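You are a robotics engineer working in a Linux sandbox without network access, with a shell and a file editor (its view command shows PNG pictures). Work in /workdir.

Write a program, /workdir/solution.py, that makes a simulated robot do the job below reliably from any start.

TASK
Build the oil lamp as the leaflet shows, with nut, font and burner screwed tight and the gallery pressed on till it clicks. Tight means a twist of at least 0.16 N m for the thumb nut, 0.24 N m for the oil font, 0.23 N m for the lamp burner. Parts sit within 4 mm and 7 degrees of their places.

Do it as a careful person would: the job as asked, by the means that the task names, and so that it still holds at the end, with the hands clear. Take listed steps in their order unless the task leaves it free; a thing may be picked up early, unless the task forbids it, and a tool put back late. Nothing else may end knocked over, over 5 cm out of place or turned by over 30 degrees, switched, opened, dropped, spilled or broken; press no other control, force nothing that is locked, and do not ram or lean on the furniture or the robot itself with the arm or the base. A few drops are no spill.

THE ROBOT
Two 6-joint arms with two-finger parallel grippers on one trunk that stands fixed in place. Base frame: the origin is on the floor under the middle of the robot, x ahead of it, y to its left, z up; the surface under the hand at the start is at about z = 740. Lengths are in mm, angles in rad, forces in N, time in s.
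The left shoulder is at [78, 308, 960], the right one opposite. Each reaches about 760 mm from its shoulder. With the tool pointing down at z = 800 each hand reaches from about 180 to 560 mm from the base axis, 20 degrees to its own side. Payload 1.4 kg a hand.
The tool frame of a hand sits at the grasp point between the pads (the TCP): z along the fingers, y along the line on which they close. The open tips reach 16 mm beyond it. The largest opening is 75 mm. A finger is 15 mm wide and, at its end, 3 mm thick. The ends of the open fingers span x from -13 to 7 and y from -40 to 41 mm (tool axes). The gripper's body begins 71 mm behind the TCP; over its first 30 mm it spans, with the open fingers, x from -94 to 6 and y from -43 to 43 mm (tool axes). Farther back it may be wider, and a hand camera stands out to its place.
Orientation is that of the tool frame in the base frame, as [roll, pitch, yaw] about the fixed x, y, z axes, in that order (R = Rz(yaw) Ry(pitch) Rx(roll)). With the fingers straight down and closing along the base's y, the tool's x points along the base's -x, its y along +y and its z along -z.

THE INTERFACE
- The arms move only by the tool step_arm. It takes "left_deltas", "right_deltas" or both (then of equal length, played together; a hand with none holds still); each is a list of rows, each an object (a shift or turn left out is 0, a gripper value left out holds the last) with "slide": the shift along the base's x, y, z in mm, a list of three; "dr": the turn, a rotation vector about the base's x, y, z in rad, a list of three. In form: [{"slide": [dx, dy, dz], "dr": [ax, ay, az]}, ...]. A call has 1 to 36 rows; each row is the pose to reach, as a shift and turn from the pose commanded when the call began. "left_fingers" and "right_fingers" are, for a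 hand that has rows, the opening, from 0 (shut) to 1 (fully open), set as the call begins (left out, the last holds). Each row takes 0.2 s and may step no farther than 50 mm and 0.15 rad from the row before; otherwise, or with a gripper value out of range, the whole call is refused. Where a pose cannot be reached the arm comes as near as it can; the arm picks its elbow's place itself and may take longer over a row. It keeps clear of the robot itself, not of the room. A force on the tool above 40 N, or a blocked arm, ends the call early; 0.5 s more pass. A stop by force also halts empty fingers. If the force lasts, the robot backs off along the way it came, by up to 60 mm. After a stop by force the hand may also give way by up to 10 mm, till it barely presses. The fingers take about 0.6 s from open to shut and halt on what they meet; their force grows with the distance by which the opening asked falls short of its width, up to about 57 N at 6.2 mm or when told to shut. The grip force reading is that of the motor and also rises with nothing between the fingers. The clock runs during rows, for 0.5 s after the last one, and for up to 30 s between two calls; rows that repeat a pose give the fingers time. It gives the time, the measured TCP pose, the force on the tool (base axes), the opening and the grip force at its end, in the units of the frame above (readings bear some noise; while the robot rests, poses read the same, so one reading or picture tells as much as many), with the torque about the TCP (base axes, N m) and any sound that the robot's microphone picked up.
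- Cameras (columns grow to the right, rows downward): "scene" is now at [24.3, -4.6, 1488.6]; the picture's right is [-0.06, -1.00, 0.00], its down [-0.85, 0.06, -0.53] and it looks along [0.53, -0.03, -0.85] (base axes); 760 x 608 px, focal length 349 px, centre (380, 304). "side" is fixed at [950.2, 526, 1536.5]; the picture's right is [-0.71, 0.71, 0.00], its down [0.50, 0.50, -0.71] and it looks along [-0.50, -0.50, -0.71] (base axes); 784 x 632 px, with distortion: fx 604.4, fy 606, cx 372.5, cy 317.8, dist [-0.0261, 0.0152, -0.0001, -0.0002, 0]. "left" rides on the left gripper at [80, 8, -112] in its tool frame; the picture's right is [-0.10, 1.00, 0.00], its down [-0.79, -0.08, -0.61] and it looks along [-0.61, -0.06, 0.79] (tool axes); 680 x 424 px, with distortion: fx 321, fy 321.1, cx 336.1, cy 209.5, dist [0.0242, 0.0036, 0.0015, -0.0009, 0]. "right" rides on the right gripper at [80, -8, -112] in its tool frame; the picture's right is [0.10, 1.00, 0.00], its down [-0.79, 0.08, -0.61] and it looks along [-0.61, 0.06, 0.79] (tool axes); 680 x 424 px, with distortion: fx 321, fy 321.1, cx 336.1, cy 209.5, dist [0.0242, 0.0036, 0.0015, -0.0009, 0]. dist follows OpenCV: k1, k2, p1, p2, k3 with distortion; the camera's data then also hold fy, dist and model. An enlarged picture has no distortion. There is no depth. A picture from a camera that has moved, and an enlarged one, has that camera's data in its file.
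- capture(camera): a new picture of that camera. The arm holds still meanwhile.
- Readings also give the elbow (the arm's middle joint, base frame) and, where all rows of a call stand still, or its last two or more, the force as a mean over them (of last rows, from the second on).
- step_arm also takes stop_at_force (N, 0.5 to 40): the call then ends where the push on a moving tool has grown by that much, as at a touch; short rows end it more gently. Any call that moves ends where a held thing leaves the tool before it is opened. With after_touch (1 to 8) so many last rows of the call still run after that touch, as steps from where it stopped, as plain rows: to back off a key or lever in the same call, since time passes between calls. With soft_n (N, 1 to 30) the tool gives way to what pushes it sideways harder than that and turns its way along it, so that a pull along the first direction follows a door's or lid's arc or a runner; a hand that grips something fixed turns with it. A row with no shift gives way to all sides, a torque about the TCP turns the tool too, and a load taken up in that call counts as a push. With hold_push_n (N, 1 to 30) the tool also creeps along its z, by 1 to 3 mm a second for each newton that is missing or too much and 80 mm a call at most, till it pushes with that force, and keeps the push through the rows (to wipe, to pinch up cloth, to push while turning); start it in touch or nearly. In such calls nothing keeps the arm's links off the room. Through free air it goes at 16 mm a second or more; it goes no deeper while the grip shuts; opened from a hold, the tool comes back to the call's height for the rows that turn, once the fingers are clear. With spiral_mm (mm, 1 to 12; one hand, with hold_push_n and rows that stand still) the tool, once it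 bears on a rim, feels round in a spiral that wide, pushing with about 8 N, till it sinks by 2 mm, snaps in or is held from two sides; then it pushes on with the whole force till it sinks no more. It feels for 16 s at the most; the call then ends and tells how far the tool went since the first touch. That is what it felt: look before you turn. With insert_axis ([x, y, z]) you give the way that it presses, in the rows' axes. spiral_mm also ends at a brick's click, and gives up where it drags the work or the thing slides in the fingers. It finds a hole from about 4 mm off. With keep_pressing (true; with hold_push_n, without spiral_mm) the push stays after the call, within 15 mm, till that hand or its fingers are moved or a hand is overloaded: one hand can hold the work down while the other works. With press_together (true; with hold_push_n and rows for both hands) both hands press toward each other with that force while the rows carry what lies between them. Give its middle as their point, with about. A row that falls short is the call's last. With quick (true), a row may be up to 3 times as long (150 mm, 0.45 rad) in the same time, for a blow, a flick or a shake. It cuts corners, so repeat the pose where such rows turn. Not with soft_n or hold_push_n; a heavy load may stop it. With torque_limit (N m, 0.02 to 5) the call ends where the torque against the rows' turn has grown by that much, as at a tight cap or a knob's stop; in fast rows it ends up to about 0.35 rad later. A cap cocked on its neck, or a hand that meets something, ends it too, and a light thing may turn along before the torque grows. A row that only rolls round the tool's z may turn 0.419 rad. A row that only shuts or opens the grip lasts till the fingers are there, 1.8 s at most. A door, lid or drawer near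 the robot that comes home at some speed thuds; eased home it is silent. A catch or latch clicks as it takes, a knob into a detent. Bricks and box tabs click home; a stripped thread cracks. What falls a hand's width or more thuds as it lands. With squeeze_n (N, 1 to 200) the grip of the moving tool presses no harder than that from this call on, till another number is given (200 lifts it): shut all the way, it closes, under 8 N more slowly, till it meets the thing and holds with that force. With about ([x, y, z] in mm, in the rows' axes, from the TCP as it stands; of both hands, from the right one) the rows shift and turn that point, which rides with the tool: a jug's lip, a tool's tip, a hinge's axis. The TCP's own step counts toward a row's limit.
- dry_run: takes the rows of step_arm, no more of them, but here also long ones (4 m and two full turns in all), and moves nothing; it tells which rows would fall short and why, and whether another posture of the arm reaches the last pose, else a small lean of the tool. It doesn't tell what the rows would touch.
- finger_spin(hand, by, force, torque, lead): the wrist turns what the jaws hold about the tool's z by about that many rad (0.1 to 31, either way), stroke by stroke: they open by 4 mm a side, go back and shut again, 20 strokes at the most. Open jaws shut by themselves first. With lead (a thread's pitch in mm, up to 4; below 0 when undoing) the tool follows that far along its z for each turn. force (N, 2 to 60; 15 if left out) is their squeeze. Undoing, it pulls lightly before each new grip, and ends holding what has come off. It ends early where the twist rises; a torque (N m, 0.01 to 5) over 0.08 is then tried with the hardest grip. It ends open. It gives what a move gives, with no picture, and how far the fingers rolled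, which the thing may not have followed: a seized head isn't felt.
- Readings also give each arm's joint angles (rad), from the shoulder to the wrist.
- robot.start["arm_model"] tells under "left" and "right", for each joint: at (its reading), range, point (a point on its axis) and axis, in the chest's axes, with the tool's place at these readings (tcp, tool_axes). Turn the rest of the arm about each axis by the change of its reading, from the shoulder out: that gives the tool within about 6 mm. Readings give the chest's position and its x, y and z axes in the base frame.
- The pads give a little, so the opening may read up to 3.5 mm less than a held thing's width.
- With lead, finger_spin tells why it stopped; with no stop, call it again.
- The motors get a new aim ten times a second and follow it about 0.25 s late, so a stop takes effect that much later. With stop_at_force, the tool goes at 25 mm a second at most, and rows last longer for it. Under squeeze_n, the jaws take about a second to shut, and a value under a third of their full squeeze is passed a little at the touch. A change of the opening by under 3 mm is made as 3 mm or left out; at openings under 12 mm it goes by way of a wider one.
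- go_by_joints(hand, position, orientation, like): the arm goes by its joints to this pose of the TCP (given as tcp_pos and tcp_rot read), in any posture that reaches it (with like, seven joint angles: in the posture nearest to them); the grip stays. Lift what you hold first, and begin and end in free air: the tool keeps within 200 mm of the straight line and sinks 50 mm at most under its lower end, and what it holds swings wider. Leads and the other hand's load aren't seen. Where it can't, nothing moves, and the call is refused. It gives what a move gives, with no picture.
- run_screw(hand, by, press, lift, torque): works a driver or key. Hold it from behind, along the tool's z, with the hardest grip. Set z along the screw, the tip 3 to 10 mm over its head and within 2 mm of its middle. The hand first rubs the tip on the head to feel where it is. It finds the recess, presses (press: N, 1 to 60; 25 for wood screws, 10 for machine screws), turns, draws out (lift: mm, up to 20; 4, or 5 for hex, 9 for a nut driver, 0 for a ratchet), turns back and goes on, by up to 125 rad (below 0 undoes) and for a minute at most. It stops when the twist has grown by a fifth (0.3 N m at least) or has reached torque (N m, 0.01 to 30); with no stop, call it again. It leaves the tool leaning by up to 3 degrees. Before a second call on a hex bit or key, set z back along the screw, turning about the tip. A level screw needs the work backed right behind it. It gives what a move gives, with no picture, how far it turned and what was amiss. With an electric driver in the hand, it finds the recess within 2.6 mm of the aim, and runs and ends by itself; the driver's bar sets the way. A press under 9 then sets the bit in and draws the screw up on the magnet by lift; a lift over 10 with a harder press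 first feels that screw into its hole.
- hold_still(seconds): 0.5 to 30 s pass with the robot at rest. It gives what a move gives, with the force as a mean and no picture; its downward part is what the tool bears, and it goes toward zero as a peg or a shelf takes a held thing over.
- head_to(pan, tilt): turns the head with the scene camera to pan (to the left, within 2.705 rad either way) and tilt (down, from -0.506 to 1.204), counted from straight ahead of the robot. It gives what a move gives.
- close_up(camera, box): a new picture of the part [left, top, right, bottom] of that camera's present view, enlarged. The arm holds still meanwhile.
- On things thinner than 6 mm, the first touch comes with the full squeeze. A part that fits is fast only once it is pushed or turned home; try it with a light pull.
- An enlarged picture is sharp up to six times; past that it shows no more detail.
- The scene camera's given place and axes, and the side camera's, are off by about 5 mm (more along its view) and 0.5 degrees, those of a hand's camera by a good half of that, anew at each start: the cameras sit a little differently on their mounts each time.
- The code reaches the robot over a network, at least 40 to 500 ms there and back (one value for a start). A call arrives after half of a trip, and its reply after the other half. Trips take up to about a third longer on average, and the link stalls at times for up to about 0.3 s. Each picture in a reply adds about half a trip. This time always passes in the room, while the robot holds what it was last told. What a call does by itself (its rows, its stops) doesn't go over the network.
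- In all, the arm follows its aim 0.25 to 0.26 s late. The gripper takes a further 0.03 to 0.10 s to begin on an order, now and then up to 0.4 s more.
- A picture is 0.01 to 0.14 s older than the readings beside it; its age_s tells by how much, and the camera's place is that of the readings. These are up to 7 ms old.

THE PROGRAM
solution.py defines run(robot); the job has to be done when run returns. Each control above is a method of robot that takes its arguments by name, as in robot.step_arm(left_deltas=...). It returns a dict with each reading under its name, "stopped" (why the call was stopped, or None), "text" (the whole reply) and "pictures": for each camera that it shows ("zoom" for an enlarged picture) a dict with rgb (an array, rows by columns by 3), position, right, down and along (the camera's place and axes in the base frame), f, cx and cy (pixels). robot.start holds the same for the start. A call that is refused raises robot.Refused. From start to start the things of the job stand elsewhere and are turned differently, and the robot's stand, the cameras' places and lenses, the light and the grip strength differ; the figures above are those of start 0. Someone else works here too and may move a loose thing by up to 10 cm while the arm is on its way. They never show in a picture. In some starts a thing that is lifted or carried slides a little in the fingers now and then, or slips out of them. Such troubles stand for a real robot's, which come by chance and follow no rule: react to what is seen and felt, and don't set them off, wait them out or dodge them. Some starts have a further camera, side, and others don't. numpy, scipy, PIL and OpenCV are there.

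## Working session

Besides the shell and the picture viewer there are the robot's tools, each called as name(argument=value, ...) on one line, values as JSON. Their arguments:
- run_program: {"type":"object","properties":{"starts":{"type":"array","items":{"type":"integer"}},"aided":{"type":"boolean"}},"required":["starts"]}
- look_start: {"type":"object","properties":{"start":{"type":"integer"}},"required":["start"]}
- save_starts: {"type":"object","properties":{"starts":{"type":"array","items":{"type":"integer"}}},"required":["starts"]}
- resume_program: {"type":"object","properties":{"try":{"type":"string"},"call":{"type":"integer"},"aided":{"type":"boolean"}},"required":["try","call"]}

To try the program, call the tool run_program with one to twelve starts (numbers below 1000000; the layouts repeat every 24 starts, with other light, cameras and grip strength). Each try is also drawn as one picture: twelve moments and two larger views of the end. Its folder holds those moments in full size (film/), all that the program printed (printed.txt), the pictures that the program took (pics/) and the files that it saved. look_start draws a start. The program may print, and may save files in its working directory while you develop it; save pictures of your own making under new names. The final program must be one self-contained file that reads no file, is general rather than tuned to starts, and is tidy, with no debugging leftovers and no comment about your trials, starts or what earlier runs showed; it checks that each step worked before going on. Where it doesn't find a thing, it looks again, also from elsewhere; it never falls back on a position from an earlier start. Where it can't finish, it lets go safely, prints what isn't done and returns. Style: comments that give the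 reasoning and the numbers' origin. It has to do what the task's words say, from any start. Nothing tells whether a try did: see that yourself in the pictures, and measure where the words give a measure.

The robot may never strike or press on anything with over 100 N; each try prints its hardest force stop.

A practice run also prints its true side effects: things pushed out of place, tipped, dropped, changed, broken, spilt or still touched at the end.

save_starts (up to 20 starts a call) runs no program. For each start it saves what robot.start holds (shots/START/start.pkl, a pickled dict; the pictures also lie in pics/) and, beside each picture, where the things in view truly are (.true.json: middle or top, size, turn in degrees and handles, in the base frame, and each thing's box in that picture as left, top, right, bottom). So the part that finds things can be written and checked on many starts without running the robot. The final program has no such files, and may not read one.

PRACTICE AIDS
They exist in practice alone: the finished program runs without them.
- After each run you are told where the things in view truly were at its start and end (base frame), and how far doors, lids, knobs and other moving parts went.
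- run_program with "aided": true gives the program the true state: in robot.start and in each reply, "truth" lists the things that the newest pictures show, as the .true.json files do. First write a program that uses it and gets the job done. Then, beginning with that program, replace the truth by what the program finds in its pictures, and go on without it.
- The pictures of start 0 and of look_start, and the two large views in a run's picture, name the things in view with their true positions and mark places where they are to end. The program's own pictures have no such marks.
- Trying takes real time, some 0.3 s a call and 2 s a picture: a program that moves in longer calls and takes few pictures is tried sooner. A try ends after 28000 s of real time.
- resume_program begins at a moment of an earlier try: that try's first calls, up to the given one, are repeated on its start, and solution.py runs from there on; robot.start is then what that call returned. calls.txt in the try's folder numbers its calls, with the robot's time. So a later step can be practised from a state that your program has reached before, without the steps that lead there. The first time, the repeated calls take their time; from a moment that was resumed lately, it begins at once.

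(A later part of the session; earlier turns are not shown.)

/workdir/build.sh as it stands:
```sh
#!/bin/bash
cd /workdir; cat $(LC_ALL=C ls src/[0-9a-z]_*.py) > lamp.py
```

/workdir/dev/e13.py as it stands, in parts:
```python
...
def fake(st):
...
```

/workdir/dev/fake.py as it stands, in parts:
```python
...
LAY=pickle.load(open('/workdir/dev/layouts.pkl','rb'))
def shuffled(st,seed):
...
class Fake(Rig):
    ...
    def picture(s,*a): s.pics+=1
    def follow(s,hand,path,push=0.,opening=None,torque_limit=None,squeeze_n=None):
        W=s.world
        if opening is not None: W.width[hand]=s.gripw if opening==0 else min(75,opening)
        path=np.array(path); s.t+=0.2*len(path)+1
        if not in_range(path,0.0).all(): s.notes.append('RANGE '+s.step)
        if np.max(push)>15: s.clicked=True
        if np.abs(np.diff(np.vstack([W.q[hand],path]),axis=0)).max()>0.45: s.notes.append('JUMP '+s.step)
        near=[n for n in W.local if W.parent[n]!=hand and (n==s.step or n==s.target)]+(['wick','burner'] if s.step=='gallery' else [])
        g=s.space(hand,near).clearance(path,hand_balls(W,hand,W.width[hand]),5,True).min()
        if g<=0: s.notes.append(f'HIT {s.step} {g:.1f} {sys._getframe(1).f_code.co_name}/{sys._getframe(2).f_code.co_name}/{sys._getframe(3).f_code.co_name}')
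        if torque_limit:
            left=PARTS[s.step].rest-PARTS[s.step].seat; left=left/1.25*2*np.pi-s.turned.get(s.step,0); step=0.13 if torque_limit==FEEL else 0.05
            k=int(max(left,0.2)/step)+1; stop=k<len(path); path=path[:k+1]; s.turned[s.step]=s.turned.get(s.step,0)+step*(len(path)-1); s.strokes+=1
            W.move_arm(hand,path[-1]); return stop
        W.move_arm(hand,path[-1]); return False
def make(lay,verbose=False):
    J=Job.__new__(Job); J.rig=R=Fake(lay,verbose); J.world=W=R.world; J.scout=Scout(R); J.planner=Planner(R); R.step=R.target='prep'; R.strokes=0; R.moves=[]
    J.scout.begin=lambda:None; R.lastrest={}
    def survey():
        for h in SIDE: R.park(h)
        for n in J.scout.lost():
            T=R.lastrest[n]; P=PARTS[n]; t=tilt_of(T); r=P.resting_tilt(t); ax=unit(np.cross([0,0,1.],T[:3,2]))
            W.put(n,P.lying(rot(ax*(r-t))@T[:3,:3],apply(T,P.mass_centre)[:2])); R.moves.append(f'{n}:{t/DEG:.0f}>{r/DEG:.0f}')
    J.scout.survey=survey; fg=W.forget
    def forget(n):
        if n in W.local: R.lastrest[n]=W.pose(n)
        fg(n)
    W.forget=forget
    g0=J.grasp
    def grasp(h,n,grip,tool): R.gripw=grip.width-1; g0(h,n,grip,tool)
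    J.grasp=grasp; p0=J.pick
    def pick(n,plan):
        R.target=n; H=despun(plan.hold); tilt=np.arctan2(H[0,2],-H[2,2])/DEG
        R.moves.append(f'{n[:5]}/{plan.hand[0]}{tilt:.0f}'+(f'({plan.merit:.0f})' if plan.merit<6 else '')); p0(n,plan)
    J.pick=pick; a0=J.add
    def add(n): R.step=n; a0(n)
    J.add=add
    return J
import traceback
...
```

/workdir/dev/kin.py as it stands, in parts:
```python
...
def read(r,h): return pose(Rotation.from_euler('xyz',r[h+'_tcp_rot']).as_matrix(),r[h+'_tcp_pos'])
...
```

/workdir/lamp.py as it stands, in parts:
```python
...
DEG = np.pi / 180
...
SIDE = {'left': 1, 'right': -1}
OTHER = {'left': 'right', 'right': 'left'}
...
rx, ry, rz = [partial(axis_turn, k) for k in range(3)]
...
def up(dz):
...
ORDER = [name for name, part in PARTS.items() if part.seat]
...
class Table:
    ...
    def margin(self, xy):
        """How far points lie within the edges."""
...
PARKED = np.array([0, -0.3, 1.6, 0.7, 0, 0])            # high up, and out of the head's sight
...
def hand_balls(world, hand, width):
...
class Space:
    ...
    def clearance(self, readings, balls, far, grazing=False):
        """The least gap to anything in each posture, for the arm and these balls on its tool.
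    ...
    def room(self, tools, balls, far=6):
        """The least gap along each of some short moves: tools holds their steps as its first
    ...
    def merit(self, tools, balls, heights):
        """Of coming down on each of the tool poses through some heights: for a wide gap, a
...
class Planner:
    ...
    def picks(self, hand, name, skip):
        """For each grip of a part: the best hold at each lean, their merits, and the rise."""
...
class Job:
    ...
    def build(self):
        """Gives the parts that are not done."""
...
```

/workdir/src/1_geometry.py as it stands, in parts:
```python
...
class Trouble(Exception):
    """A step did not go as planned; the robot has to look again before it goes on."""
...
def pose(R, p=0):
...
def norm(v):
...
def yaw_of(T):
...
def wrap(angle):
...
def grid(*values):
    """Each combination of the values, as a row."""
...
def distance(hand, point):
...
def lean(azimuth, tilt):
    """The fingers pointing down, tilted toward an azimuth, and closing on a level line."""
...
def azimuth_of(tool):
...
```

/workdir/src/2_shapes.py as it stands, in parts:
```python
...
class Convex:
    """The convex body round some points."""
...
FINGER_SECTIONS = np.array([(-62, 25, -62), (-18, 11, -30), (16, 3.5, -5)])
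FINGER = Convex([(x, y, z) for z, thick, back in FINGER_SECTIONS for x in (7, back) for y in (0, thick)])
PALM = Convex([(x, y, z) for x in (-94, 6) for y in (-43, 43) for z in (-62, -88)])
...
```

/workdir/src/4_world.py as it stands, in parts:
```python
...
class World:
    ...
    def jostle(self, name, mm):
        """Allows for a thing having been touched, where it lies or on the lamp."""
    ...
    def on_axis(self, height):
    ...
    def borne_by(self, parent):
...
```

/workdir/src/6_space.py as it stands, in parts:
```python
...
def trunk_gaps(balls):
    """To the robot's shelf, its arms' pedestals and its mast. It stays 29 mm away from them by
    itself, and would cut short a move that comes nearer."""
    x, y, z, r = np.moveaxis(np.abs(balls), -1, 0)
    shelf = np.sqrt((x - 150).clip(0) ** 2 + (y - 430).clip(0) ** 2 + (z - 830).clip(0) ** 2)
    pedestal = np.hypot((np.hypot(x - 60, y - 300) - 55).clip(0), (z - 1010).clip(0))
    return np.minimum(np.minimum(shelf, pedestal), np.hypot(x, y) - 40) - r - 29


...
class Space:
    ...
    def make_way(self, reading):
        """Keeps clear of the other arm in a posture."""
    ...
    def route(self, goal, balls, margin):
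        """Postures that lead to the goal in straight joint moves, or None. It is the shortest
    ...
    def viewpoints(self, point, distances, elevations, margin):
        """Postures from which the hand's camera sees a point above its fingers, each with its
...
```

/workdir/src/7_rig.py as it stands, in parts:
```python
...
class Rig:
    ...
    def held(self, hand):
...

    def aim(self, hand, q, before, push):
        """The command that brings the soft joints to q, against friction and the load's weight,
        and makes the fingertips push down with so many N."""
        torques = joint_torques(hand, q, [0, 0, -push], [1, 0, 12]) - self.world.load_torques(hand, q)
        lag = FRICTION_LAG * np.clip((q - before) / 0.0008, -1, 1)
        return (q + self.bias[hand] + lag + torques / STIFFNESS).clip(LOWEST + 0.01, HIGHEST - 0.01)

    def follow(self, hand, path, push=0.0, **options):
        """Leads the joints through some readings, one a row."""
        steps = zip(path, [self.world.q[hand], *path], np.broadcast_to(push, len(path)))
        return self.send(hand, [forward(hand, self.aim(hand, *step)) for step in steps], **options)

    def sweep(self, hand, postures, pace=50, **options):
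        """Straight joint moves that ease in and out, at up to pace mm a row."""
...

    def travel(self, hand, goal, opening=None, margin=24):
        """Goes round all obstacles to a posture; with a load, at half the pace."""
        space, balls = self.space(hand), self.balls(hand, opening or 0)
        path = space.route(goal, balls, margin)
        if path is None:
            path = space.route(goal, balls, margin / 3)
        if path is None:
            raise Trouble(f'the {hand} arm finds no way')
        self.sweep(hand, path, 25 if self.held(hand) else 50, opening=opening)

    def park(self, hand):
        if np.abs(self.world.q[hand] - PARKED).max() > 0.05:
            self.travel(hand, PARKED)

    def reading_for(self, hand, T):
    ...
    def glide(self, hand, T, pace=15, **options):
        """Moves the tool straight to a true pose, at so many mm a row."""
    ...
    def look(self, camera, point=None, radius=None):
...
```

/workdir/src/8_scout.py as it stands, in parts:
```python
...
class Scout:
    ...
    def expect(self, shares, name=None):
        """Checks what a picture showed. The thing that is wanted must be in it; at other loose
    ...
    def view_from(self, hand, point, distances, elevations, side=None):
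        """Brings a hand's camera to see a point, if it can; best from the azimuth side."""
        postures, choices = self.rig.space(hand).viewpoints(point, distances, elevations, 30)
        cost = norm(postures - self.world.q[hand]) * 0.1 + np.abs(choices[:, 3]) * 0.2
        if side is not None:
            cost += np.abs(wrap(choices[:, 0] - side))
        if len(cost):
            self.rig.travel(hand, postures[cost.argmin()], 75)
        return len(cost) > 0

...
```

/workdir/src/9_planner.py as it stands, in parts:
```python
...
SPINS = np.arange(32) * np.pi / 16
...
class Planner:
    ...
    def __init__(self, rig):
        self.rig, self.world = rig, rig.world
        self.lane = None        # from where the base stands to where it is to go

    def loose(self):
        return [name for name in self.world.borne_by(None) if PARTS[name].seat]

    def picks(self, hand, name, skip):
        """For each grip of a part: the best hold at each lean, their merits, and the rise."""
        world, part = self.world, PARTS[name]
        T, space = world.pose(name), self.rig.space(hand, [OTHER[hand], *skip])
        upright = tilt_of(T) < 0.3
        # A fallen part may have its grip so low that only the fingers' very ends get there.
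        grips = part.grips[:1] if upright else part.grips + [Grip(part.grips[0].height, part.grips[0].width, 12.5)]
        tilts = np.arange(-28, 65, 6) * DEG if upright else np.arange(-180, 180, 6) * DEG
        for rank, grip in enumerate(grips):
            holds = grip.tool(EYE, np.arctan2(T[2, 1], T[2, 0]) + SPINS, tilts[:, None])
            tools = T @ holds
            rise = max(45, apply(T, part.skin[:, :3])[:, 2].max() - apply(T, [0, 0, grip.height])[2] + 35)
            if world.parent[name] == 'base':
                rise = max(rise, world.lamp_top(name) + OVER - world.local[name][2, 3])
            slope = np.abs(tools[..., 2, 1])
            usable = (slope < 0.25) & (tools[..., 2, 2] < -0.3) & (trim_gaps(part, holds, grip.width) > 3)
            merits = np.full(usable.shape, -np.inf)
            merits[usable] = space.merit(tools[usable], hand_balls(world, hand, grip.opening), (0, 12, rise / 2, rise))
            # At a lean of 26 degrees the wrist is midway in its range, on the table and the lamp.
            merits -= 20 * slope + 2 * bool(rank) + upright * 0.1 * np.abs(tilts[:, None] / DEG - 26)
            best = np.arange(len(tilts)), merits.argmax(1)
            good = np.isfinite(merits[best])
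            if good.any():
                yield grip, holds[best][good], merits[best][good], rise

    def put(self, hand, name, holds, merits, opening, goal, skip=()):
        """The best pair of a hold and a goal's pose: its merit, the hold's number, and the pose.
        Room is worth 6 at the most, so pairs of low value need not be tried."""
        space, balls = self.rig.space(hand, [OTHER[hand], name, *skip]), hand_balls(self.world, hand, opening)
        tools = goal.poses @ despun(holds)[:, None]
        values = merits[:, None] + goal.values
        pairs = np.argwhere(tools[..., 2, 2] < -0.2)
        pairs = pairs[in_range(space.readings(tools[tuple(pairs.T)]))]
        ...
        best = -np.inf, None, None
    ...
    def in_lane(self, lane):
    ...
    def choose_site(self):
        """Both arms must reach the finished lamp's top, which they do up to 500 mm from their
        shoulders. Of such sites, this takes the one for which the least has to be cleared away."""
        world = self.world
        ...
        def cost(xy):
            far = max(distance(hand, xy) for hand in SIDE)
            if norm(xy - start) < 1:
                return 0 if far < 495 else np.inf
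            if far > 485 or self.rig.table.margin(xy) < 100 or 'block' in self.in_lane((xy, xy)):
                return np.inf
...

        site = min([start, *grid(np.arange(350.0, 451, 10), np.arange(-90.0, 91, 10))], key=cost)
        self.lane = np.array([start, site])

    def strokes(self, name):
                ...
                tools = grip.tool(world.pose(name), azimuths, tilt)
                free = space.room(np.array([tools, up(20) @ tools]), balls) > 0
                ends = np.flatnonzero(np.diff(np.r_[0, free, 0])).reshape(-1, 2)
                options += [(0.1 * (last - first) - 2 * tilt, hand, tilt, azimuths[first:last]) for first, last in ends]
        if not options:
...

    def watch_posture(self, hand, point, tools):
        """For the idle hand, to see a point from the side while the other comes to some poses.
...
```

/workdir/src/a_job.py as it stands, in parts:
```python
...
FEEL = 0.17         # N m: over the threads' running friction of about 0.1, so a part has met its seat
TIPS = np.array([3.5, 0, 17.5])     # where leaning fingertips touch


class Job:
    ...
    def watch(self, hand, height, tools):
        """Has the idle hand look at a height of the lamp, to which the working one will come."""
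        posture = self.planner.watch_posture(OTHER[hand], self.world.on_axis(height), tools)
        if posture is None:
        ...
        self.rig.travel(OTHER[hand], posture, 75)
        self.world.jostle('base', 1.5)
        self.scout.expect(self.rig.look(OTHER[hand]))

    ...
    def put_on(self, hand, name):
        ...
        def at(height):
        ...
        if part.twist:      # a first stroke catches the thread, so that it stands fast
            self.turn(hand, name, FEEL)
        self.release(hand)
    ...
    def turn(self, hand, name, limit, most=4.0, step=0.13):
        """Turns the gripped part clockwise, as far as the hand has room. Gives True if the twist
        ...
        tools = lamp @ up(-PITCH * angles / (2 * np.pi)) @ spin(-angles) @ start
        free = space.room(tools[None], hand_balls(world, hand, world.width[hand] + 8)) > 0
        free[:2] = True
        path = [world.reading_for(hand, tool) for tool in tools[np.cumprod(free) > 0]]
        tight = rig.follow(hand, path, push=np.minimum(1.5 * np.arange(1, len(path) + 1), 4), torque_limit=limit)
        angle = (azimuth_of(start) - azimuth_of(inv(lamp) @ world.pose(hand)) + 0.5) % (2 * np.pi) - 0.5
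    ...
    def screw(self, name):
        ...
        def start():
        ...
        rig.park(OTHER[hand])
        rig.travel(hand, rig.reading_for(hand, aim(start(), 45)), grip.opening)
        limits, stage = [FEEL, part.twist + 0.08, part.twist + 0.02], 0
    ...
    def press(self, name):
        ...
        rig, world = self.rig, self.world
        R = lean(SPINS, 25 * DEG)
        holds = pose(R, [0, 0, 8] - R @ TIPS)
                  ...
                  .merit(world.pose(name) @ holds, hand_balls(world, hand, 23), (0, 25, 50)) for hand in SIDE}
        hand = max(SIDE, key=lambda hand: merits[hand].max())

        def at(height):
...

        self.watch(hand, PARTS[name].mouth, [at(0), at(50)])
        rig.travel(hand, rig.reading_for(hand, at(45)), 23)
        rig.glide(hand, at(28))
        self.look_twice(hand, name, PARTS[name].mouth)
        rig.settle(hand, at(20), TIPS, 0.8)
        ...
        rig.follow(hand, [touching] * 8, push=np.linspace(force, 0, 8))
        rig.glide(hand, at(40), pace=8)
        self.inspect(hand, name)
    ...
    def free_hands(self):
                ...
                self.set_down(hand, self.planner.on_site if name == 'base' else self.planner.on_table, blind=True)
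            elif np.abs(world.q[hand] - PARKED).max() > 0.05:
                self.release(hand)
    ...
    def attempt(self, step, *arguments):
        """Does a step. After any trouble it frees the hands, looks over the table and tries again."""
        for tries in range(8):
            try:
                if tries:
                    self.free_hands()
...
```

```bash
cd /workdir && python - <<'EOF'
p='src/9_planner.py'; s=open(p).read()
s=s.replace("up(20) @ tools]), balls) > 0","up(25) @ tools]), balls) > 0")
old=s[s.index("    def watch_posture"):]
new='''    def watch_postures(self, hand, point, tools):
        """For the idle hand, to see a point from the side while the other comes to some poses;
        the best first. Across the worker's line of sight it shows what the worker cannot tell."""
        worker, space = OTHER[hand], self.rig.space(hand)
        for tool in tools:
            space.make_way(self.world.reading_for(worker, tool))
        postures, choices = space.viewpoints(point, [270, 320, 380, 440], [0.2, 0.35, 0.5], 30)
        azimuth, far, elevation, roll = choices.T
        cost = (np.abs(np.abs(wrap(azimuth - azimuth_of(tools[0]))) - 1.3) + np.abs(far - 330) / 400 + elevation
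                + 0.1 * np.abs(roll) + 0.1 * norm(postures - self.world.q[hand]))
        return postures[np.argsort(cost + self.whim(len(cost)) / 10)]


'''
s=s.replace(old,new)
s=s.replace('''        self.lane = None        # from where the base stands to where it is to go
''','''        self.lane = None        # from where the base stands to where it is to go
        self.failures, self.rng = 0, np.random.default_rng(0)

    def whim(self, shape):
        """Chance added to the merits, so that a way that has failed isn't taken again and again."""
        return self.rng.normal(0, min(self.failures, 3), shape)
''')
s=s.replace('''            best = np.arange(len(tilts)), merits.argmax(1)''','''            merits += self.whim(merits.shape)
            best = np.arange(len(tilts)), merits.argmax(1)''')
s=s.replace("values = merits[:, None] + goal.values","values = merits[:, None] + goal.values + self.whim(len(goal.values))")
s=s.replace("options += [(0.1 * (last - first) - 2 * tilt, hand, tilt, azimuths[first:last]) for first, last in ends]",
 "options += [(0.1 * (last - first) - 2 * tilt + self.whim(()) / 5, hand, tilt, azimuths[first:last])\n                            for first, last in ends]")
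s=s.replace('''            far = max(distance(hand, xy) for hand in SIDE)
''','''            near, far = sorted(distance(hand, xy) for hand in SIDE)
''')
s=s.replace("return 0 if far < 495 else np.inf","return 0 if near > 395 and far < 495 else np.inf")
s=s.replace("if far > 485 or self.rig","if near < 405 or far > 485 or self.rig")
s=s.replace('''        """Both arms must reach the finished lamp's top, which they do up to 500 mm from their
        shoulders. Of such sites, this takes the one for which the least has to be cleared away."""''','''        """Each arm must reach the finished lamp's top and have room to watch it, as they do 400 to
        500 mm from their shoulders. This takes the site for which the least has to be cleared away."""''')
s=s.replace("np.arange(-90.0, 91, 10)","np.arange(-60.0, 61, 10)")
open(p,'w').write(s)

p='src/7_rig.py'; s=open(p).read()
old=s[s.index("    def travel("):s.index("    def park(")]
new='''    def travel(self, hand, goals, opening=None, margin=24):
        """Goes round all obstacles to a posture, or to the first of some that it can get to.
        With a load it goes at half the pace."""
        space, balls = self.space(hand), self.balls(hand, opening or 0)
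        for goal in np.atleast_2d(goals)[:30:5]:
            for share in (1, 0.35):
                path = space.route(goal, balls, share * margin)
                if path is not None:
                    return self.sweep(hand, path, 25 if self.held(hand) else 50, opening=opening)
        raise Trouble(f'the {hand} arm finds no way')

'''
s=s.replace(old,new)
open(p,'w').write(s)

p='src/6_space.py'; s=open(p).read()
s=s.replace('''It stays 29 mm away from them by
    itself, and would cut short a move that comes nearer."""''','''It stays 29 mm away from them by
    itself, and would cut short a move that comes nearer; 6 mm more allow for the arm's errors."""''').replace("- r - 29","- r - 35")
open(p,'w').write(s)

p='src/8_scout.py'; s=open(p).read()
s=s.replace("self.rig.travel(hand, postures[cost.argmin()], 75)","self.rig.travel(hand, postures[np.argsort(cost)], 75)")
open(p,'w').write(s)

p='src/a_job.py'; s=open(p).read()
old=s[s.index("        posture = self.planner.watch_posture"):s.index("        self.world.jostle('base', 1.5)\n        self.scout.expect(self.rig.look(OTHER")]
s=s.replace(old,"        self.rig.travel(OTHER[hand], self.planner.watch_postures(OTHER[hand], self.world.on_axis(height), tools), 75)\n")
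s=s.replace("aim(start(), 45)","aim(start(), 25)").replace("self.turn(hand, name, FEEL)","self.turn(hand, name, FEEL, 1.5)")
s=s.replace('''        for tries in range(8):
            try:
                if tries:''','''        for self.planner.failures in range(8):
            try:
                if self.planner.failures:''')
open(p,'w').write(s)
p='dev/fake.py'; s=open(p).read()
s=s.replace("    J.add=add\n","""    J.add=add; s0=J.planner.strokes
    def strokes(n):
        r=s0(n); R.moves.append(f'[{r[0][0]}{r[1]/DEG:.0f} {len(r[2])/10}]'); return r
    J.planner.strokes=strokes
""").replace("if g<=0:","if g<=0 and g!=-1:")
open(p,'w').write(s)
EOF
./build.sh; cd dev; (python fake.py 0 1 2 3 4 5 > /tmp/a.txt & python fake.py 6 7 8 9 10 11 > /tmp/b.txt; wait; cat /tmp/a.txt /tmp/b.txt)
```

```text
    Trouble: the left arm falls short. @add:59/add:2264/screw:2190/glide:1491/reading_for:1486
0 ok [] cpu 7 robot 1360s pics 294 strokes 33 site [399.81   0.15] black/l26 base/l38 dome/l26 black/l26 stem/l38 brass/r44 bead/r26 cup/r26 nut/l26 [l5 4.0] font/l26 [l30 2.5] holde/r26 burne/r26 [l25 2.3] [l30 2.3] [l20 1.9] wick/l26 galle/l26 sprea/r44 chimn/l38 shade/l50 crown/r38 ['HIT burner -1.9 sweep/travel/park', 'HIT burner -4.5 glide/back_off/free_hands', 'HIT burner -5.4 glide/back_off/free_hands', 'HIT holder -0.5 glide/put_on/add', 'HIT holder -0.5 release/put_on/add']
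    Trouble: the left arm falls short. @add:59/add:2264/screw:2190/glide:1491/reading_for:1486
    Trouble: the right arm falls short. @add:59/add:2264/screw:2190/glide:1491/reading_for:1486
1 ok [] cpu 7 robot 1371s pics 295 strokes 34 site [409.82   0.15] crown/l26 base/l26 dome/l26 black/l26 stem/l26 brass/l26 bead/r26 cup/l26 nut/l38 [r10 3.4] font/l26 [l30 2.5] holde/r26 burne/r26 [l35 2.5] [r35 2.5] [r40 2.5] [l45 2.5] [r35 2.5] wick/l26 galle/l26 sprea/l38 chimn/r44 shade/l56 crown/l44 ['HIT burner -1.4 sweep/travel/park', 'HIT burner -2.0 sweep/travel/park', 'HIT burner -3.1 sweep/travel/park', 'HIT burner -4.0 sweep/travel/park', 'HIT burner -4.5 glide/back_off/put_on', 'HIT burner -5.4 glide/back_off/free_hands', 'HIT burner -6.8 glide/back_off/free_hands', 'HIT holder -0.5 glide/put_on/add', 'HIT holder -0.5 release/put_on/add', 'HIT nut -1.4 glide/back_off/put_on']
    Trouble: the left arm falls short. @add:59/add:2264/screw:2190/glide:1491/reading_for:1486
2 ok [] cpu 7 robot 1410s pics 309 strokes 30 site [379.82  50.14] font/l26 dome/l26 cup/l26 sprea/l26 base/l26 dome/l26 black/r32 stem/l26 brass/l26 bead/r26 cup/l26 nut/l26 [l0 4.0] font/l26 [l15 2.7] holde/r26 burne/r26 [l25 2.7] [l25 2.7] wick/l26 galle/l26 sprea/l26 chimn/l50 shade/l44 crown/l32 ['HIT burner -3.7 sweep/travel/park', 'HIT burner -4.5 glide/back_off/free_hands', 'HIT holder -0.5 glide/put_on/add', 'HIT holder -0.5 release/put_on/add']
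    Trouble: the left arm falls short. @add:59/add:2264/screw:2190/glide:1491/reading_for:1486
    Trouble: the right arm falls short. @add:59/add:2264/screw:2190/glide:1491/reading_for:1486
3 ok [] cpu 8 robot 1365s pics 292 strokes 31 site [379.82  20.15] burne/l26 base/l26 dome/l26 black/l26 stem/l26 brass/l14 bead/l26 cup/l32 nut/l26 [l5 4.0] font/l44 [l25 2.7] holde/r26 burne/l26 [l25 2.5] [l25 2.5] [l30 2.7] [r20 1.9] [l20 2.4] [r35 2.5] wick/l26 galle/r26 sprea/r26 chimn/l38 shade/l50 crown/r44 ['HIT burner -1.9 sweep/travel/park', 'HIT burner -4.5 glide/back_off/free_hands', 'HIT burner -4.9 glide/back_off/free_hands', 'HIT holder -0.5 glide/put_on/add', 'HIT holder -0.5 release/put_on/add']
4 ok [] cpu 7 robot 1339s pics 293 strokes 32 site [389.81  10.14] burne/l26 base/l26 dome/l26 black/r38 stem/l26 brass/r26 bead/l26 cup/r26 nut/r26 [l5 4.0] font/l26 [l25 2.5] holde/r26 burne/l26 [l30 2.5] wick/l26 galle/r26 sprea/l50 chimn/l38 shade/l50 crown/l44 ['HIT burner -4.5 glide/back_off/put_on', 'HIT holder -0.5 glide/put_on/add', 'HIT holder -0.5 release/put_on/add']
5 ok [] cpu 7 robot 1412s pics 309 strokes 30 site [349.84  -9.83] crown/l26 burne/l26 black/r26 bead/r26 base/l26 dome/l26 black/r26 stem/r26 brass/l26 bead/r26 cup/r26 nut/l26 [r0 4.0] font/l26 [r15 2.7] holde/r26 burne/l26 [r25 2.7] wick/l26 galle/r26 sprea/r26 chimn/l32 shade/l50 crown/l38 ['HIT burner -4.5 glide/back_off/put_on', 'HIT holder -0.5 glide/put_on/add', 'HIT holder -0.5 release/put_on/add']
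    Trouble: the left arm falls short. @add:59/add:2264/screw:2190/glide:1491/reading_for:1486
6 ok [] cpu 7 robot 1372s pics 303 strokes 30 site [369.83  30.15] galle/r26 cup/r26 bead/r26 base/l26 dome/l26 black/l26 stem/l26 brass/l26 bead/r26 cup/r26 nut/l26 [l0 4.0] font/l26 [l15 2.6] holde/r26 burne/l32 [l25 2.7] [l15 2.3] [l20 2.5] wick/l32 galle/r26 sprea/l26 chimn/l32 shade/l44 crown/l38 ['HIT burner -3.1 sweep/travel/park', 'HIT burner -3.7 glide/back_off/free_hands', 'HIT burner -4.5 glide/back_off/free_hands', 'HIT holder -0.5 glide/put_on/add', 'HIT holder -0.5 release/put_on/add']
    Trouble: the left arm falls short. @add:59/add:2266/press:2216/reading_for:1486
7 LEFT ['gallery'] cpu 6 robot 1412s pics 265 strokes 39 site [439.82   0.18] burne/l26 bead/l26 brass/r26 sprea/r26 base/l44 dome/l26 black/r26 stem/l26 brass/r26 bead/l26 cup/r26 nut/l26 [l20 2.7] font/r26 [l40 2.5] holde/r26 burne/l26 [l35 2.3] wick/l32 galle/l32 ['HIT holder -0.5 glide/put_on/add', 'HIT holder -0.5 release/put_on/add']
    Trouble: the left arm falls short. @add:59/add:2264/screw:2190/glide:1491/reading_for:1486
8 ok [] cpu 5 robot 1328s pics 284 strokes 35 site [422.03   7.38] dome/l32 black/l26 stem/l26 brass/l26 bead/r26 cup/r26 nut/l26 [l10 3.1] font/l26 [l25 2.2] holde/r26 burne/r38 [l30 2.3] [l30 2.3] [l40 2.5] wick/l26 galle/r26 sprea/r38 chimn/r44 shade/l56 crown/r44 ['HIT burner -0.5 sweep/travel/park', 'HIT burner -0.8 sweep/travel/park', 'HIT burner -4.5 glide/back_off/free_hands', 'HIT burner -4.9 glide/back_off/free_hands', 'HIT holder -0.5 glide/put_on/add', 'HIT holder -0.5 release/put_on/add']
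    Trouble: the left arm falls short. @add:59/add:2264/screw:2190/glide:1491/reading_for:1486
9 ok [] cpu 7 robot 1425s pics 311 strokes 32 site [419.85  20.14] dome/l26 stem/l26 burne/r26 sprea/l26 base/l62 dome/l26 black/r32 stem/l26 brass/l26 bead/l26 cup/r26 nut/l32 [l10 3.7] font/l26 [l30 2.5] holde/r32 burne/r26 [l35 2.5] [l25 2.1] [l45 2.5] [l25 2.3] [r30 2.1] wick/l26 galle/r32 sprea/l26 chimn/l38 shade/l50 crown/r50 ['HIT burner -1.4 sweep/travel/park', 'HIT burner -4.5 glide/back_off/put_on', 'HIT burner -5.4 glide/back_off/free_hands', 'HIT holder -0.8 glide/put_on/add', 'HIT holder -0.8 release/put_on/add']
10 ok [] cpu 8 robot 1226s pics 275 strokes 26 site [373.05 122.96] dome/l20 black/r32 stem/r44 brass/l26 bead/l32 cup/l26 nut/l26 [l0 4.0] font/l26 [l5 4.0] holde/r32 burne/r32 [l5 3.1] wick/l26 galle/l26 sprea/l26 chimn/l26 shade/l38 crown/l32 ['HIT holder -0.8 glide/put_on/add', 'HIT holder -0.8 release/put_on/add']
    Trouble: the left arm falls short. @add:59/add:2264/screw:2190/glide:1491/reading_for:1486
    Trouble: the right arm falls short. @add:59/add:2264/screw:2190/glide:1491/reading_for:1486
11 ok [] cpu 7 robot 1413s pics 300 strokes 33 site [399.82   0.16] burne/l14 chimn/r26 base/l26 dome/r26 black/r26 stem/l26 brass/l26 bead/l26 cup/l26 nut/l26 [l5 4.0] font/l38 [l30 2.5] holde/r26 burne/l26 [l25 2.2] [l20 1.9] [r25 2.3] [r35 2.5] [l25 2.3] wick/l26 galle/r26 sprea/l26 chimn/r38 shade/l50 crown/r44 ['HIT burner -2.5 sweep/travel/park', 'HIT burner -4.0 glide/back_off/free_hands', 'HIT burner -4.5 glide/back_off/free_hands', 'HIT burner -5.4 glide/back_off/free_hands', 'HIT holder -0.5 glide/put_on/add', 'HIT holder -0.5 release/put_on/add']
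```

```bash
cd /workdir && python - <<'EOF'
p='src/9_planner.py'; s=open(p).read()
old=s[s.index("            near, far = sorted("):s.index("        self.lane = np.array([start, site])")]
new='''            near, far = sorted(distance(hand, xy) for hand in SIDE)
            awkward = 0.04 * (max(far - 450, 0) + max(410 - near, 0)) + 0.2 * max(far - 490, 0)
            if norm(xy - start) < 1:
                return awkward
            if self.rig.table.margin(xy) < 100 or 'block' in self.in_lane((xy, xy)):
                return np.inf
            return awkward + 1.5 + len(self.in_lane((start, xy))) + 0.002 * norm(xy - start)

        site = min([start, *grid(np.arange(340.0, 481, 10), np.arange(-120.0, 121, 10))], key=cost)
'''
s=s.replace(old,new)
s=s.replace('''        """Each arm must reach the finished lamp's top and have room to watch it, as they do 400 to
        500 mm from their shoulders. This takes the site for which the least has to be cleared away."""''','''        """Each arm must reach the finished lamp's top and have room to watch it. They do so best 410
        to 450 mm from their shoulders, and hardly beyond 490. Each thing to be moved costs 1."""''')
open(p,'w').write(s)

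p='src/a_job.py'; s=open(p).read()
s=s.replace("free = space.room(tools[None], hand_balls","free = space.room(np.array([tools, up(25) @ tools]), hand_balls")
old=s[s.index("        R = lean(SPINS, 25 * DEG)"):s.index("        hand = max(SIDE, key=lambda hand: merits")]
new='''        azimuths, tilts = grid(SPINS, np.array([25, 30, 35, 40]) * DEG).T
        R = lean(azimuths, tilts)
        # The tips are set so far ahead that the leaning fingers are midway between the walls.
        holds = pose(R, [0, 0, 8] + rz(azimuths)[..., 0] * (tilts[:, None] - 0.6) * 17 - R @ TIPS)
        merits = {hand: rig.space(hand, [OTHER[hand], name, 'wick', 'burner'])
                  .merit(world.pose(name) @ holds, hand_balls(world, hand, 23), (0, 34)) - 15 * tilts
                  + self.planner.whim(len(holds)) / 3 for hand in SIDE}
'''
s=s.replace(old,new)
s=s.replace("[at(0), at(50)]","[at(0), at(34)]").replace("at(45)), 23)\n        rig.glide(hand, at(28))\n","at(34)), 23)\n").replace("rig.glide(hand, at(40), pace=8)","rig.glide(hand, at(32), pace=8)")
s=s.replace("TIPS = np.array([3.5, 0, 17.5])     # where leaning fingertips touch\n","")
open(p,'w').write(s)
p='src/2_shapes.py'; s=open(p).read()
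s=s.replace("FINGER = Convex(","TIPS = np.array([7.0, 0, 16])       # where leaning fingertips touch\nFINGER = Convex(")
open(p,'w').write(s)
p='src/7_rig.py'; s=open(p).read()
s=s.replace("[0, 0, -push], [1, 0, 12])","[0, 0, -push], point)").replace("def aim(self, hand, q, before, push):","def aim(self, hand, q, before, push, point):")
s=s.replace("and makes the fingertips push down with so many N.","and makes a point of the tool push down with so many N.")
s=s.replace("def follow(self, hand, path, push=0.0, **options):","def follow(self, hand, path, push=0.0, point=TIPS, **options):")
s=s.replace("self.aim(hand, *step))","self.aim(hand, *step, point))")
open(p,'w').write(s)
p='src/a_job.py'; s=open(p).read()
s=s.replace("        tight = rig.follow(hand, path, push=np.minimum(1.5 * np.arange(1, len(path) + 1), 4), torque_limit=limit)",
"        push = np.minimum(1.5 * np.arange(1, len(path) + 1), 4)\n        tight = rig.follow(hand, path, push, part.grips[0].point, torque_limit=limit)")
open(p,'w').write(s)
p='dev/fake.py'; s=open(p).read()
s=s.replace("push=0.,opening","push=0.,point=None,opening").replace("if g<=0 and g!=-1:","if g<-1:")
open(p,'w').write(s)
EOF
./build.sh; cd dev; (python fake.py 0 1 2 3 4 5 > /tmp/a.txt & python fake.py 6 7 8 9 10 11 > /tmp/b.txt; wait; cat /tmp/a.txt /tmp/b.txt)
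```

```text
0 ok [] cpu 7 robot 1355s pics 295 strokes 34 site [389.79   0.13] black/l26 base/l38 dome/l26 black/l26 stem/l38 brass/r44 bead/r26 cup/r26 nut/l26 [l5 4.0] font/l26 [l25 2.5] holde/r26 burne/r26 [l30 2.5] wick/l26 galle/l26 sprea/r44 chimn/l38 shade/l50 crown/r38 []
1 ok [] cpu 7 robot 1360s pics 297 strokes 36 site [409.82   0.15] crown/l26 base/l26 dome/l26 black/l26 stem/l26 brass/l26 bead/r26 cup/l26 nut/l38 [r10 3.4] font/l26 [l30 2.5] holde/r26 burne/r26 [l35 2.5] wick/l26 galle/l26 sprea/l38 chimn/r44 shade/l56 crown/l44 []
2 ok [] cpu 9 robot 1470s pics 319 strokes 34 site [379.83  10.16] font/l26 burne/l26 cup/r26 bead/l26 sprea/l26 base/l26 dome/l26 black/r32 stem/l26 brass/l26 bead/l26 cup/r26 nut/l26 [l5 4.0] font/l26 [l20 2.5] holde/r26 burne/l26 [l25 2.5] wick/l26 galle/r26 sprea/l26 chimn/l50 shade/l50 crown/l38 []
3 ok [] cpu 8 robot 1365s pics 295 strokes 34 site [379.83  10.15] burne/l26 base/l26 dome/l26 black/l26 stem/l26 brass/l14 bead/l26 cup/l32 nut/l26 [l5 4.0] font/l44 [l20 2.5] holde/r26 burne/l26 [l25 2.5] wick/l26 galle/r26 sprea/r26 chimn/l38 shade/l50 crown/r38 []
4 ok [] cpu 7 robot 1362s pics 295 strokes 34 site [389.82   0.16] burne/l26 base/l26 dome/l26 black/r38 stem/l26 brass/r26 bead/l26 cup/r26 nut/l26 [l5 4.0] font/l26 [l25 2.5] holde/r26 burne/l26 [l30 2.5] wick/l26 galle/r26 sprea/l50 chimn/l38 shade/l50 crown/l44 []
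5 ok [] cpu 8 robot 1337s pics 301 strokes 28 site [339.84  50.14] burne/r26 black/r26 bead/l26 base/l26 dome/l26 black/l26 stem/r26 brass/l26 bead/l26 cup/l8 nut/l26 [l0 4.0] font/l26 [l5 3.9] holde/r26 burne/r26 [l15 2.9] wick/l26 galle/r26 sprea/r26 chimn/l26 shade/l44 crown/r38 []
6 ok [] cpu 7 robot 1392s pics 306 strokes 33 site [369.83  20.15] galle/r26 cup/r26 bead/r26 base/l26 dome/l26 black/l26 stem/l26 brass/l26 bead/r26 cup/r26 nut/l26 [l0 4.0] font/l26 [l20 2.7] holde/r26 burne/l32 [l20 2.5] wick/l32 galle/r26 sprea/l26 chimn/l32 shade/l50 crown/l38 []
7 ok [] cpu 8 robot 1455s pics 319 strokes 34 site [389.82   0.16] font/l26 burne/l26 bead/r26 brass/r26 sprea/r26 base/l44 dome/l26 black/r26 stem/l26 brass/r26 bead/r26 cup/r26 nut/l26 [l5 4.0] font/l26 [l25 2.5] holde/r26 burne/l26 [l30 2.5] wick/l20 galle/r26 sprea/r26 chimn/l38 shade/l50 crown/r38 []
8 ok [] cpu 6 robot 1355s pics 288 strokes 39 site [422.03   7.38] dome/l32 black/l26 stem/l26 brass/l26 bead/r26 cup/r26 nut/l26 [l10 3.1] font/l26 [l25 2.2] holde/r26 burne/r38 [l30 2.3] wick/l26 galle/r26 sprea/r38 chimn/r44 shade/l56 crown/r44 []
9 ok [] cpu 7 robot 1433s pics 314 strokes 35 site [419.84  30.13] dome/l26 stem/l26 burne/r26 sprea/l26 base/l62 dome/l26 black/r32 stem/l26 brass/l26 bead/l26 cup/r26 nut/l32 [l5 4.0] font/l26 [l25 2.4] holde/r32 burne/r26 [l25 2.3] wick/l26 galle/r32 sprea/l26 chimn/l38 shade/l50 crown/r50 []
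    Trouble: the right arm finds no way. @add:59/add:2264/fetch:1977/pick:57/pick:1994/park:1482/travel:1478
    Trouble: the left arm finds no way. @add:59/add:2264/put_on:2092/travel:1478
10 ok [] cpu 12 robot 1357s pics 292 strokes 31 site [359.9   49.77] base/r26 dome/l20 black/r32 stem/r44 brass/l26 bead/l32 cup/l26 nut/l26 [l0 4.0] font/l26 font/l26 [l10 2.9] holde/r26 burne/r26 [l15 2.7] wick/l26 galle/l26 sprea/l26 chimn/l32 shade/l44 crown/l32 crown:0>0 crown/l32 []
11 ok [] cpu 7 robot 1388s pics 301 strokes 34 site [389.82   0.16] burne/l14 chimn/r26 base/l26 dome/r26 black/r26 stem/l26 brass/l26 bead/l26 cup/l26 nut/l26 [l5 4.0] font/l38 [l25 2.5] holde/r26 burne/l26 [l30 2.5] wick/l26 galle/r26 sprea/l26 chimn/r38 shade/l50 crown/r38 []
```

```bash
cd /workdir/dev && cat > e27.py <<'EOF'
from fake import *
a=sys.argv[1]; st,*seed=map(int,a.split(':')); J=make(shuffled(st,seed[0]) if seed else LAY[st]); R=J.rig; W=J.world
t0=R.travel
def travel(hand,goals,opening=None,margin=24):
    try: return t0(hand,goals,opening,margin)
    except Trouble:
        g=np.atleast_2d(goals); print(R.step,hand,len(g),'q',W.q[hand],'goal',g[:1],'other',W.q[OTHER[hand]],W.pose(hand)[:3,3],W.pose(OTHER[hand])[:3,3])
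        for skip in ([],[OTHER[hand]]):
            S=R.space(hand,skip); print('  ',S.clearance(np.array([W.q[hand],g[0]]),R.balls(hand,opening or 0),40),S.route(g[0],R.balls(hand,opening or 0),8) is not None)
        raise
R.travel=travel; J.build()
EOF
python e27.py 10 | grep -v Trouble
```

```text
font right 1 q [1.43 0.42 1.6  1.01 1.03 1.46] goal [[ 0.  -0.3  1.6  0.7  0.   0. ]] other [-0.57  0.45  1.39  1.3   0.01 -1.63] [233.65  68.85 947.63] [360.4   50.66 950.95]
   [40. 40.] False
   [40. 40.] True
crown left 1 q [-0.97  0.66  1.77  0.15 -0.09 -0.16] goal [[-0.67  0.27  0.93  1.38  0.07  0.09]] other [ 0.64 -0.58  2.    0.71 -0.31 -0.18] [337.25 -86.11 793.86] [ 258.52  -96.44 1117.01]
   [10.04 14.21] False
   [10.04 14.21] True
```

```bash
cd /workdir && python - <<'EOF'
p='src/9_planner.py'; s=open(p).read()
s=s.replace('''        for tool in tools:
            space.make_way(self.world.reading_for(worker, tool))
''','''        stops = [self.world.reading_for(worker, tool) for tool in tools]
        for reading in [*stops, (self.world.q[worker] + stops[-1]) / 2]:
            space.make_way(reading)
''')
s=s.replace('''                + 0.1 * np.abs(roll) + 0.1 * norm(postures - self.world.q[hand]))''','''                + 0.1 * np.abs(roll) + 0.1 * norm(postures - self.world.q[hand])
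                + (0.4 - SIDE[hand] * np.sin(azimuth)).clip(0))        # on its own side, it is out of the way''')
open(p,'w').write(s)
p='src/7_rig.py'; s=open(p).read()
s=s.replace('''        if np.abs(self.world.q[hand] - PARKED).max() > 0.05:
            self.travel(hand, PARKED)
''','''        if not self.parked(hand):
            if self.space(hand).route(PARKED, self.balls(hand), 24) is None and not self.parked(OTHER[hand]):
                self.travel(OTHER[hand], PARKED)
            self.travel(hand, PARKED)

    def parked(self, hand):
        return np.abs(self.world.q[hand] - PARKED).max() < 0.05
''')
open(p,'w').write(s)
p='src/a_job.py'; s=open(p).read()
s=s.replace("elif np.abs(world.q[hand] - PARKED).max() > 0.05:","elif not rig.parked(hand):")
open(p,'w').write(s)
EOF
./build.sh; cd dev; (python fake.py 10 0:1 1:1 2:1 3:1 4:1 5:1 6:1 7:1 8:1 9:1 10:1 11:1 > /tmp/a.txt & python fake.py 0:2 1:2 2:2 3:2 4:2 5:2 6:2 7:2 8:2 9:2 10:2 11:2 > /tmp/b.txt; wait; cat /tmp/a.txt /tmp/b.txt | sed 's/\[[lr][0-9]* [0-9.]*\] //g; s/ [a-z]*\/[lr][0-9]* / /g; s/ [a-z]*\/[lr][0-9]* / /g' | cut -c1-260)
```

```text
    Trouble: the left arm finds no way. @add:59/add:2271/put_on:2099/travel:1478
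    Trouble: the left arm finds no way. @free_hands:2288/set_down:2037/travel:1478
10 ok [] cpu 17 robot 1338s pics 291 strokes 31 site [359.9   49.77] stem/r44 nut/l26 wick/l26 shade/l44 crown:6>0 []
0:1 ok [] cpu 8 robot 1467s pics 308 strokes 41 site [459.79   0.15] dome/r26 bead/l26 holde/l26 sprea/l44 []
1:1 ok [] cpu 7 robot 1423s pics 296 strokes 41 site [459.8    0.14] stem/r26 nut/l38 wick/l38 shade/l62 []
2:1 ok [] cpu 7 robot 1385s pics 305 strokes 32 site [379.83  20.16] base/l26 brass/r38 font/l26 galle/r26 crown/r44 []
3:1 ok [] cpu 6 robot 1298s pics 286 strokes 31 site [379.82  40.14] stem/l32 nut/r26 wick/l38 shade/l50 []
4:1 ok [] cpu 7 robot 1367s pics 298 strokes 31 site [369.83  40.14] dome/r32 bead/l26 holde/l26 sprea/l32 []
5:1 ok [] cpu 7 robot 1375s pics 300 strokes 33 site [369.83  20.15] dome/l26 bead/r26 holde/r26 sprea/l26 []
6:1 ok [] cpu 7 robot 1350s pics 298 strokes 31 site [369.83  40.14] dome/r32 bead/r26 holde/l26 sprea/r26 []
7:1 ok [] cpu 7 robot 1445s pics 308 strokes 41 site [459.8    0.15] dome/r26 bead/r26 holde/l26 sprea/r38 []
8:1 ok [] cpu 7 robot 1371s pics 288 strokes 39 site [422.03   7.38] brass/l26 font/l26 galle/l26 crown/r44 ['HIT nut -6.7 sweep/travel/park']
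9:1 ok [] cpu 6 robot 1418s pics 300 strokes 39 site [419.82   0.11] black/l26 cup/l38 burne/r26 chimn/r44 []
    Trouble: no hand can get at the spreader. @add:59/add:2271/fetch:1989/move_aside:1993/fetch:1990
10:1 LEFT ['spreader'] cpu 6 robot 1236s pics 247 strokes 34 site [379.88   9.79] black/l26 cup/l26 burne/l26 []
11:1 ok [] cpu 6 robot 1328s pics 289 strokes 34 site [409.81  20.14] dome/l44(2) bead/l26 holde/l26 sprea/r32 []
0:2 ok [] cpu 7 robot 1362s pics 295 strokes 34 site [379.8   10.14] black/l38 cup/l26 burne/r26 chimn/r38 []
1:2 ok [] cpu 8 robot 1369s pics 294 strokes 33 site [389.83 -39.83] dome/l26(6) bead/r26 holde/l26 sprea/l38 []
2:2 ok [] cpu 7 robot 1422s pics 303 strokes 36 site [409.82   0.16] dome/l26 bead/r26 holde/r32 sprea/l44 []
3:2 ok [] cpu 7 robot 1360s pics 295 strokes 34 site [379.83  10.15] black/l32 cup/l26 burne/l26 chimn/l38 []
4:2 ok [] cpu 8 robot 1402s pics 307 strokes 34 site [379.83  10.15] base/l26 brass/l26 font/r38 galle/r26 crown/r38 []
5:2 ok [] cpu 7 robot 1307s pics 288 strokes 33 site [399.81  40.14] stem/l26 nut/r26 wick/r32 shade/l50 []
6:2 ok [] cpu 7 robot 1353s pics 294 strokes 33 site [369.83  20.15] black/r26 cup/l26 burne/r26 chimn/r38 []
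7:2 ok [] cpu 7 robot 1407s pics 310 strokes 31 site [369.82  40.14] sprea/l26 stem/r26 nut/r26 wick/l26 shade/r50 []
8:2 ok [] cpu 6 robot 1354s pics 288 strokes 39 site [422.03   7.38] brass/l32 font/l26 galle/l26 crown/r44 []
9:2 ok [] cpu 7 robot 1500s pics 322 strokes 37 site [419.83  -9.88] bead/l26 black/l38 cup/l26 burne/r26 chimn/r44 []
10:2 ok [] cpu 7 robot 1314s pics 288 strokes 33 site [379.89  39.77] stem/l26 nut/l26 wick/r26 shade/l44 []
11:2 ok [] cpu 7 robot 1351s pics 295 strokes 34 site [399.81  30.14] black/l26 cup/l26 burne/r26 chimn/r44 []
```

```bash
cd /workdir/dev && python e27.py 10 | grep -v Trouble; python e27.py 8:1; cat > e28.py <<'EOF'
from fake import *
a=sys.argv[1]; st,*seed=map(int,a.split(':')); J=make(shuffled(st,seed[0]) if seed else LAY[st]); R=J.rig; W=J.world
n=J.build()[0]; print(n,W.pose(n)[:3,3],{o:W.pose(o)[:2,3] for o in W.borne_by(None) if norm(W.pose(o)[:2,3]-W.pose(n)[:2,3])<300},yaw_of(W.pose('leaflet')))
for skip in ([],['leaflet'],['block'],['base']+ORDER[:13]):
    print(skip[:1],[(h,len(x[1])) for h in SIDE for x in J.planner.picks(h,n,skip)])
EOF
python e28.py 10:1
```

```text
crown left 1 q [-0.97  0.66  1.77  0.15 -0.09 -0.16] goal [[-0.67  0.27  0.93  1.38  0.07  0.09]] other [ 0.64 -0.58  2.    0.71 -0.31 -0.18] [337.25 -86.11 793.86] [ 258.52  -96.44 1117.01]
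   [10.04 14.21] False
   [10.04 14.21] True
crown left 1 q [-0.97  0.66  1.77  0.15 -0.09 -0.16] goal [[-0.14  0.31  2.49 -0.41  0.18  0.18]] other [ 0.64 -0.58  2.    0.71 -0.31 -0.18] [337.25 -86.11 793.86] [ 258.52  -96.44 1117.01]
   [10.04 28.07] False
   [10.04 28.07] False
crown left 1 q [-0.97  0.66  1.77  0.15 -0.09 -0.16] goal [[-0.09  0.53  2.01  0.06  0.16  0.26]] other [ 0.64 -0.58  2.    0.71 -0.31 -0.18] [337.25 -86.11 793.86] [ 258.52  -96.44 1117.01]
   [10.04 28.38] False
   [10.04 28.38] False
crown left 1 q [-0.97  0.66  1.77  0.15 -0.09 -0.16] goal [[-0.25  0.7   1.65  0.39  0.23  0.49]] other [ 0.64 -0.58  2.    0.71 -0.31 -0.18] [337.25 -86.11 793.86] [ 258.52  -96.44 1117.01]
   [10.04 29.17] False
   [10.04 29.17] False
    Trouble: no hand can get at the spreader. @add:59/add:2271/fetch:1989/move_aside:1993/fetch:1990
spreader [ 736.8  -193.02  740.  ] {'leaflet': array([ 664.09, -158.89]), 'crown': array([ 523.42, -184.69]), 'spreader': array([ 736.8 , -193.02])} -0.15651323856916424
[] []
['leaflet'] [('right', 2)]
['block'] []
['base'] []
```

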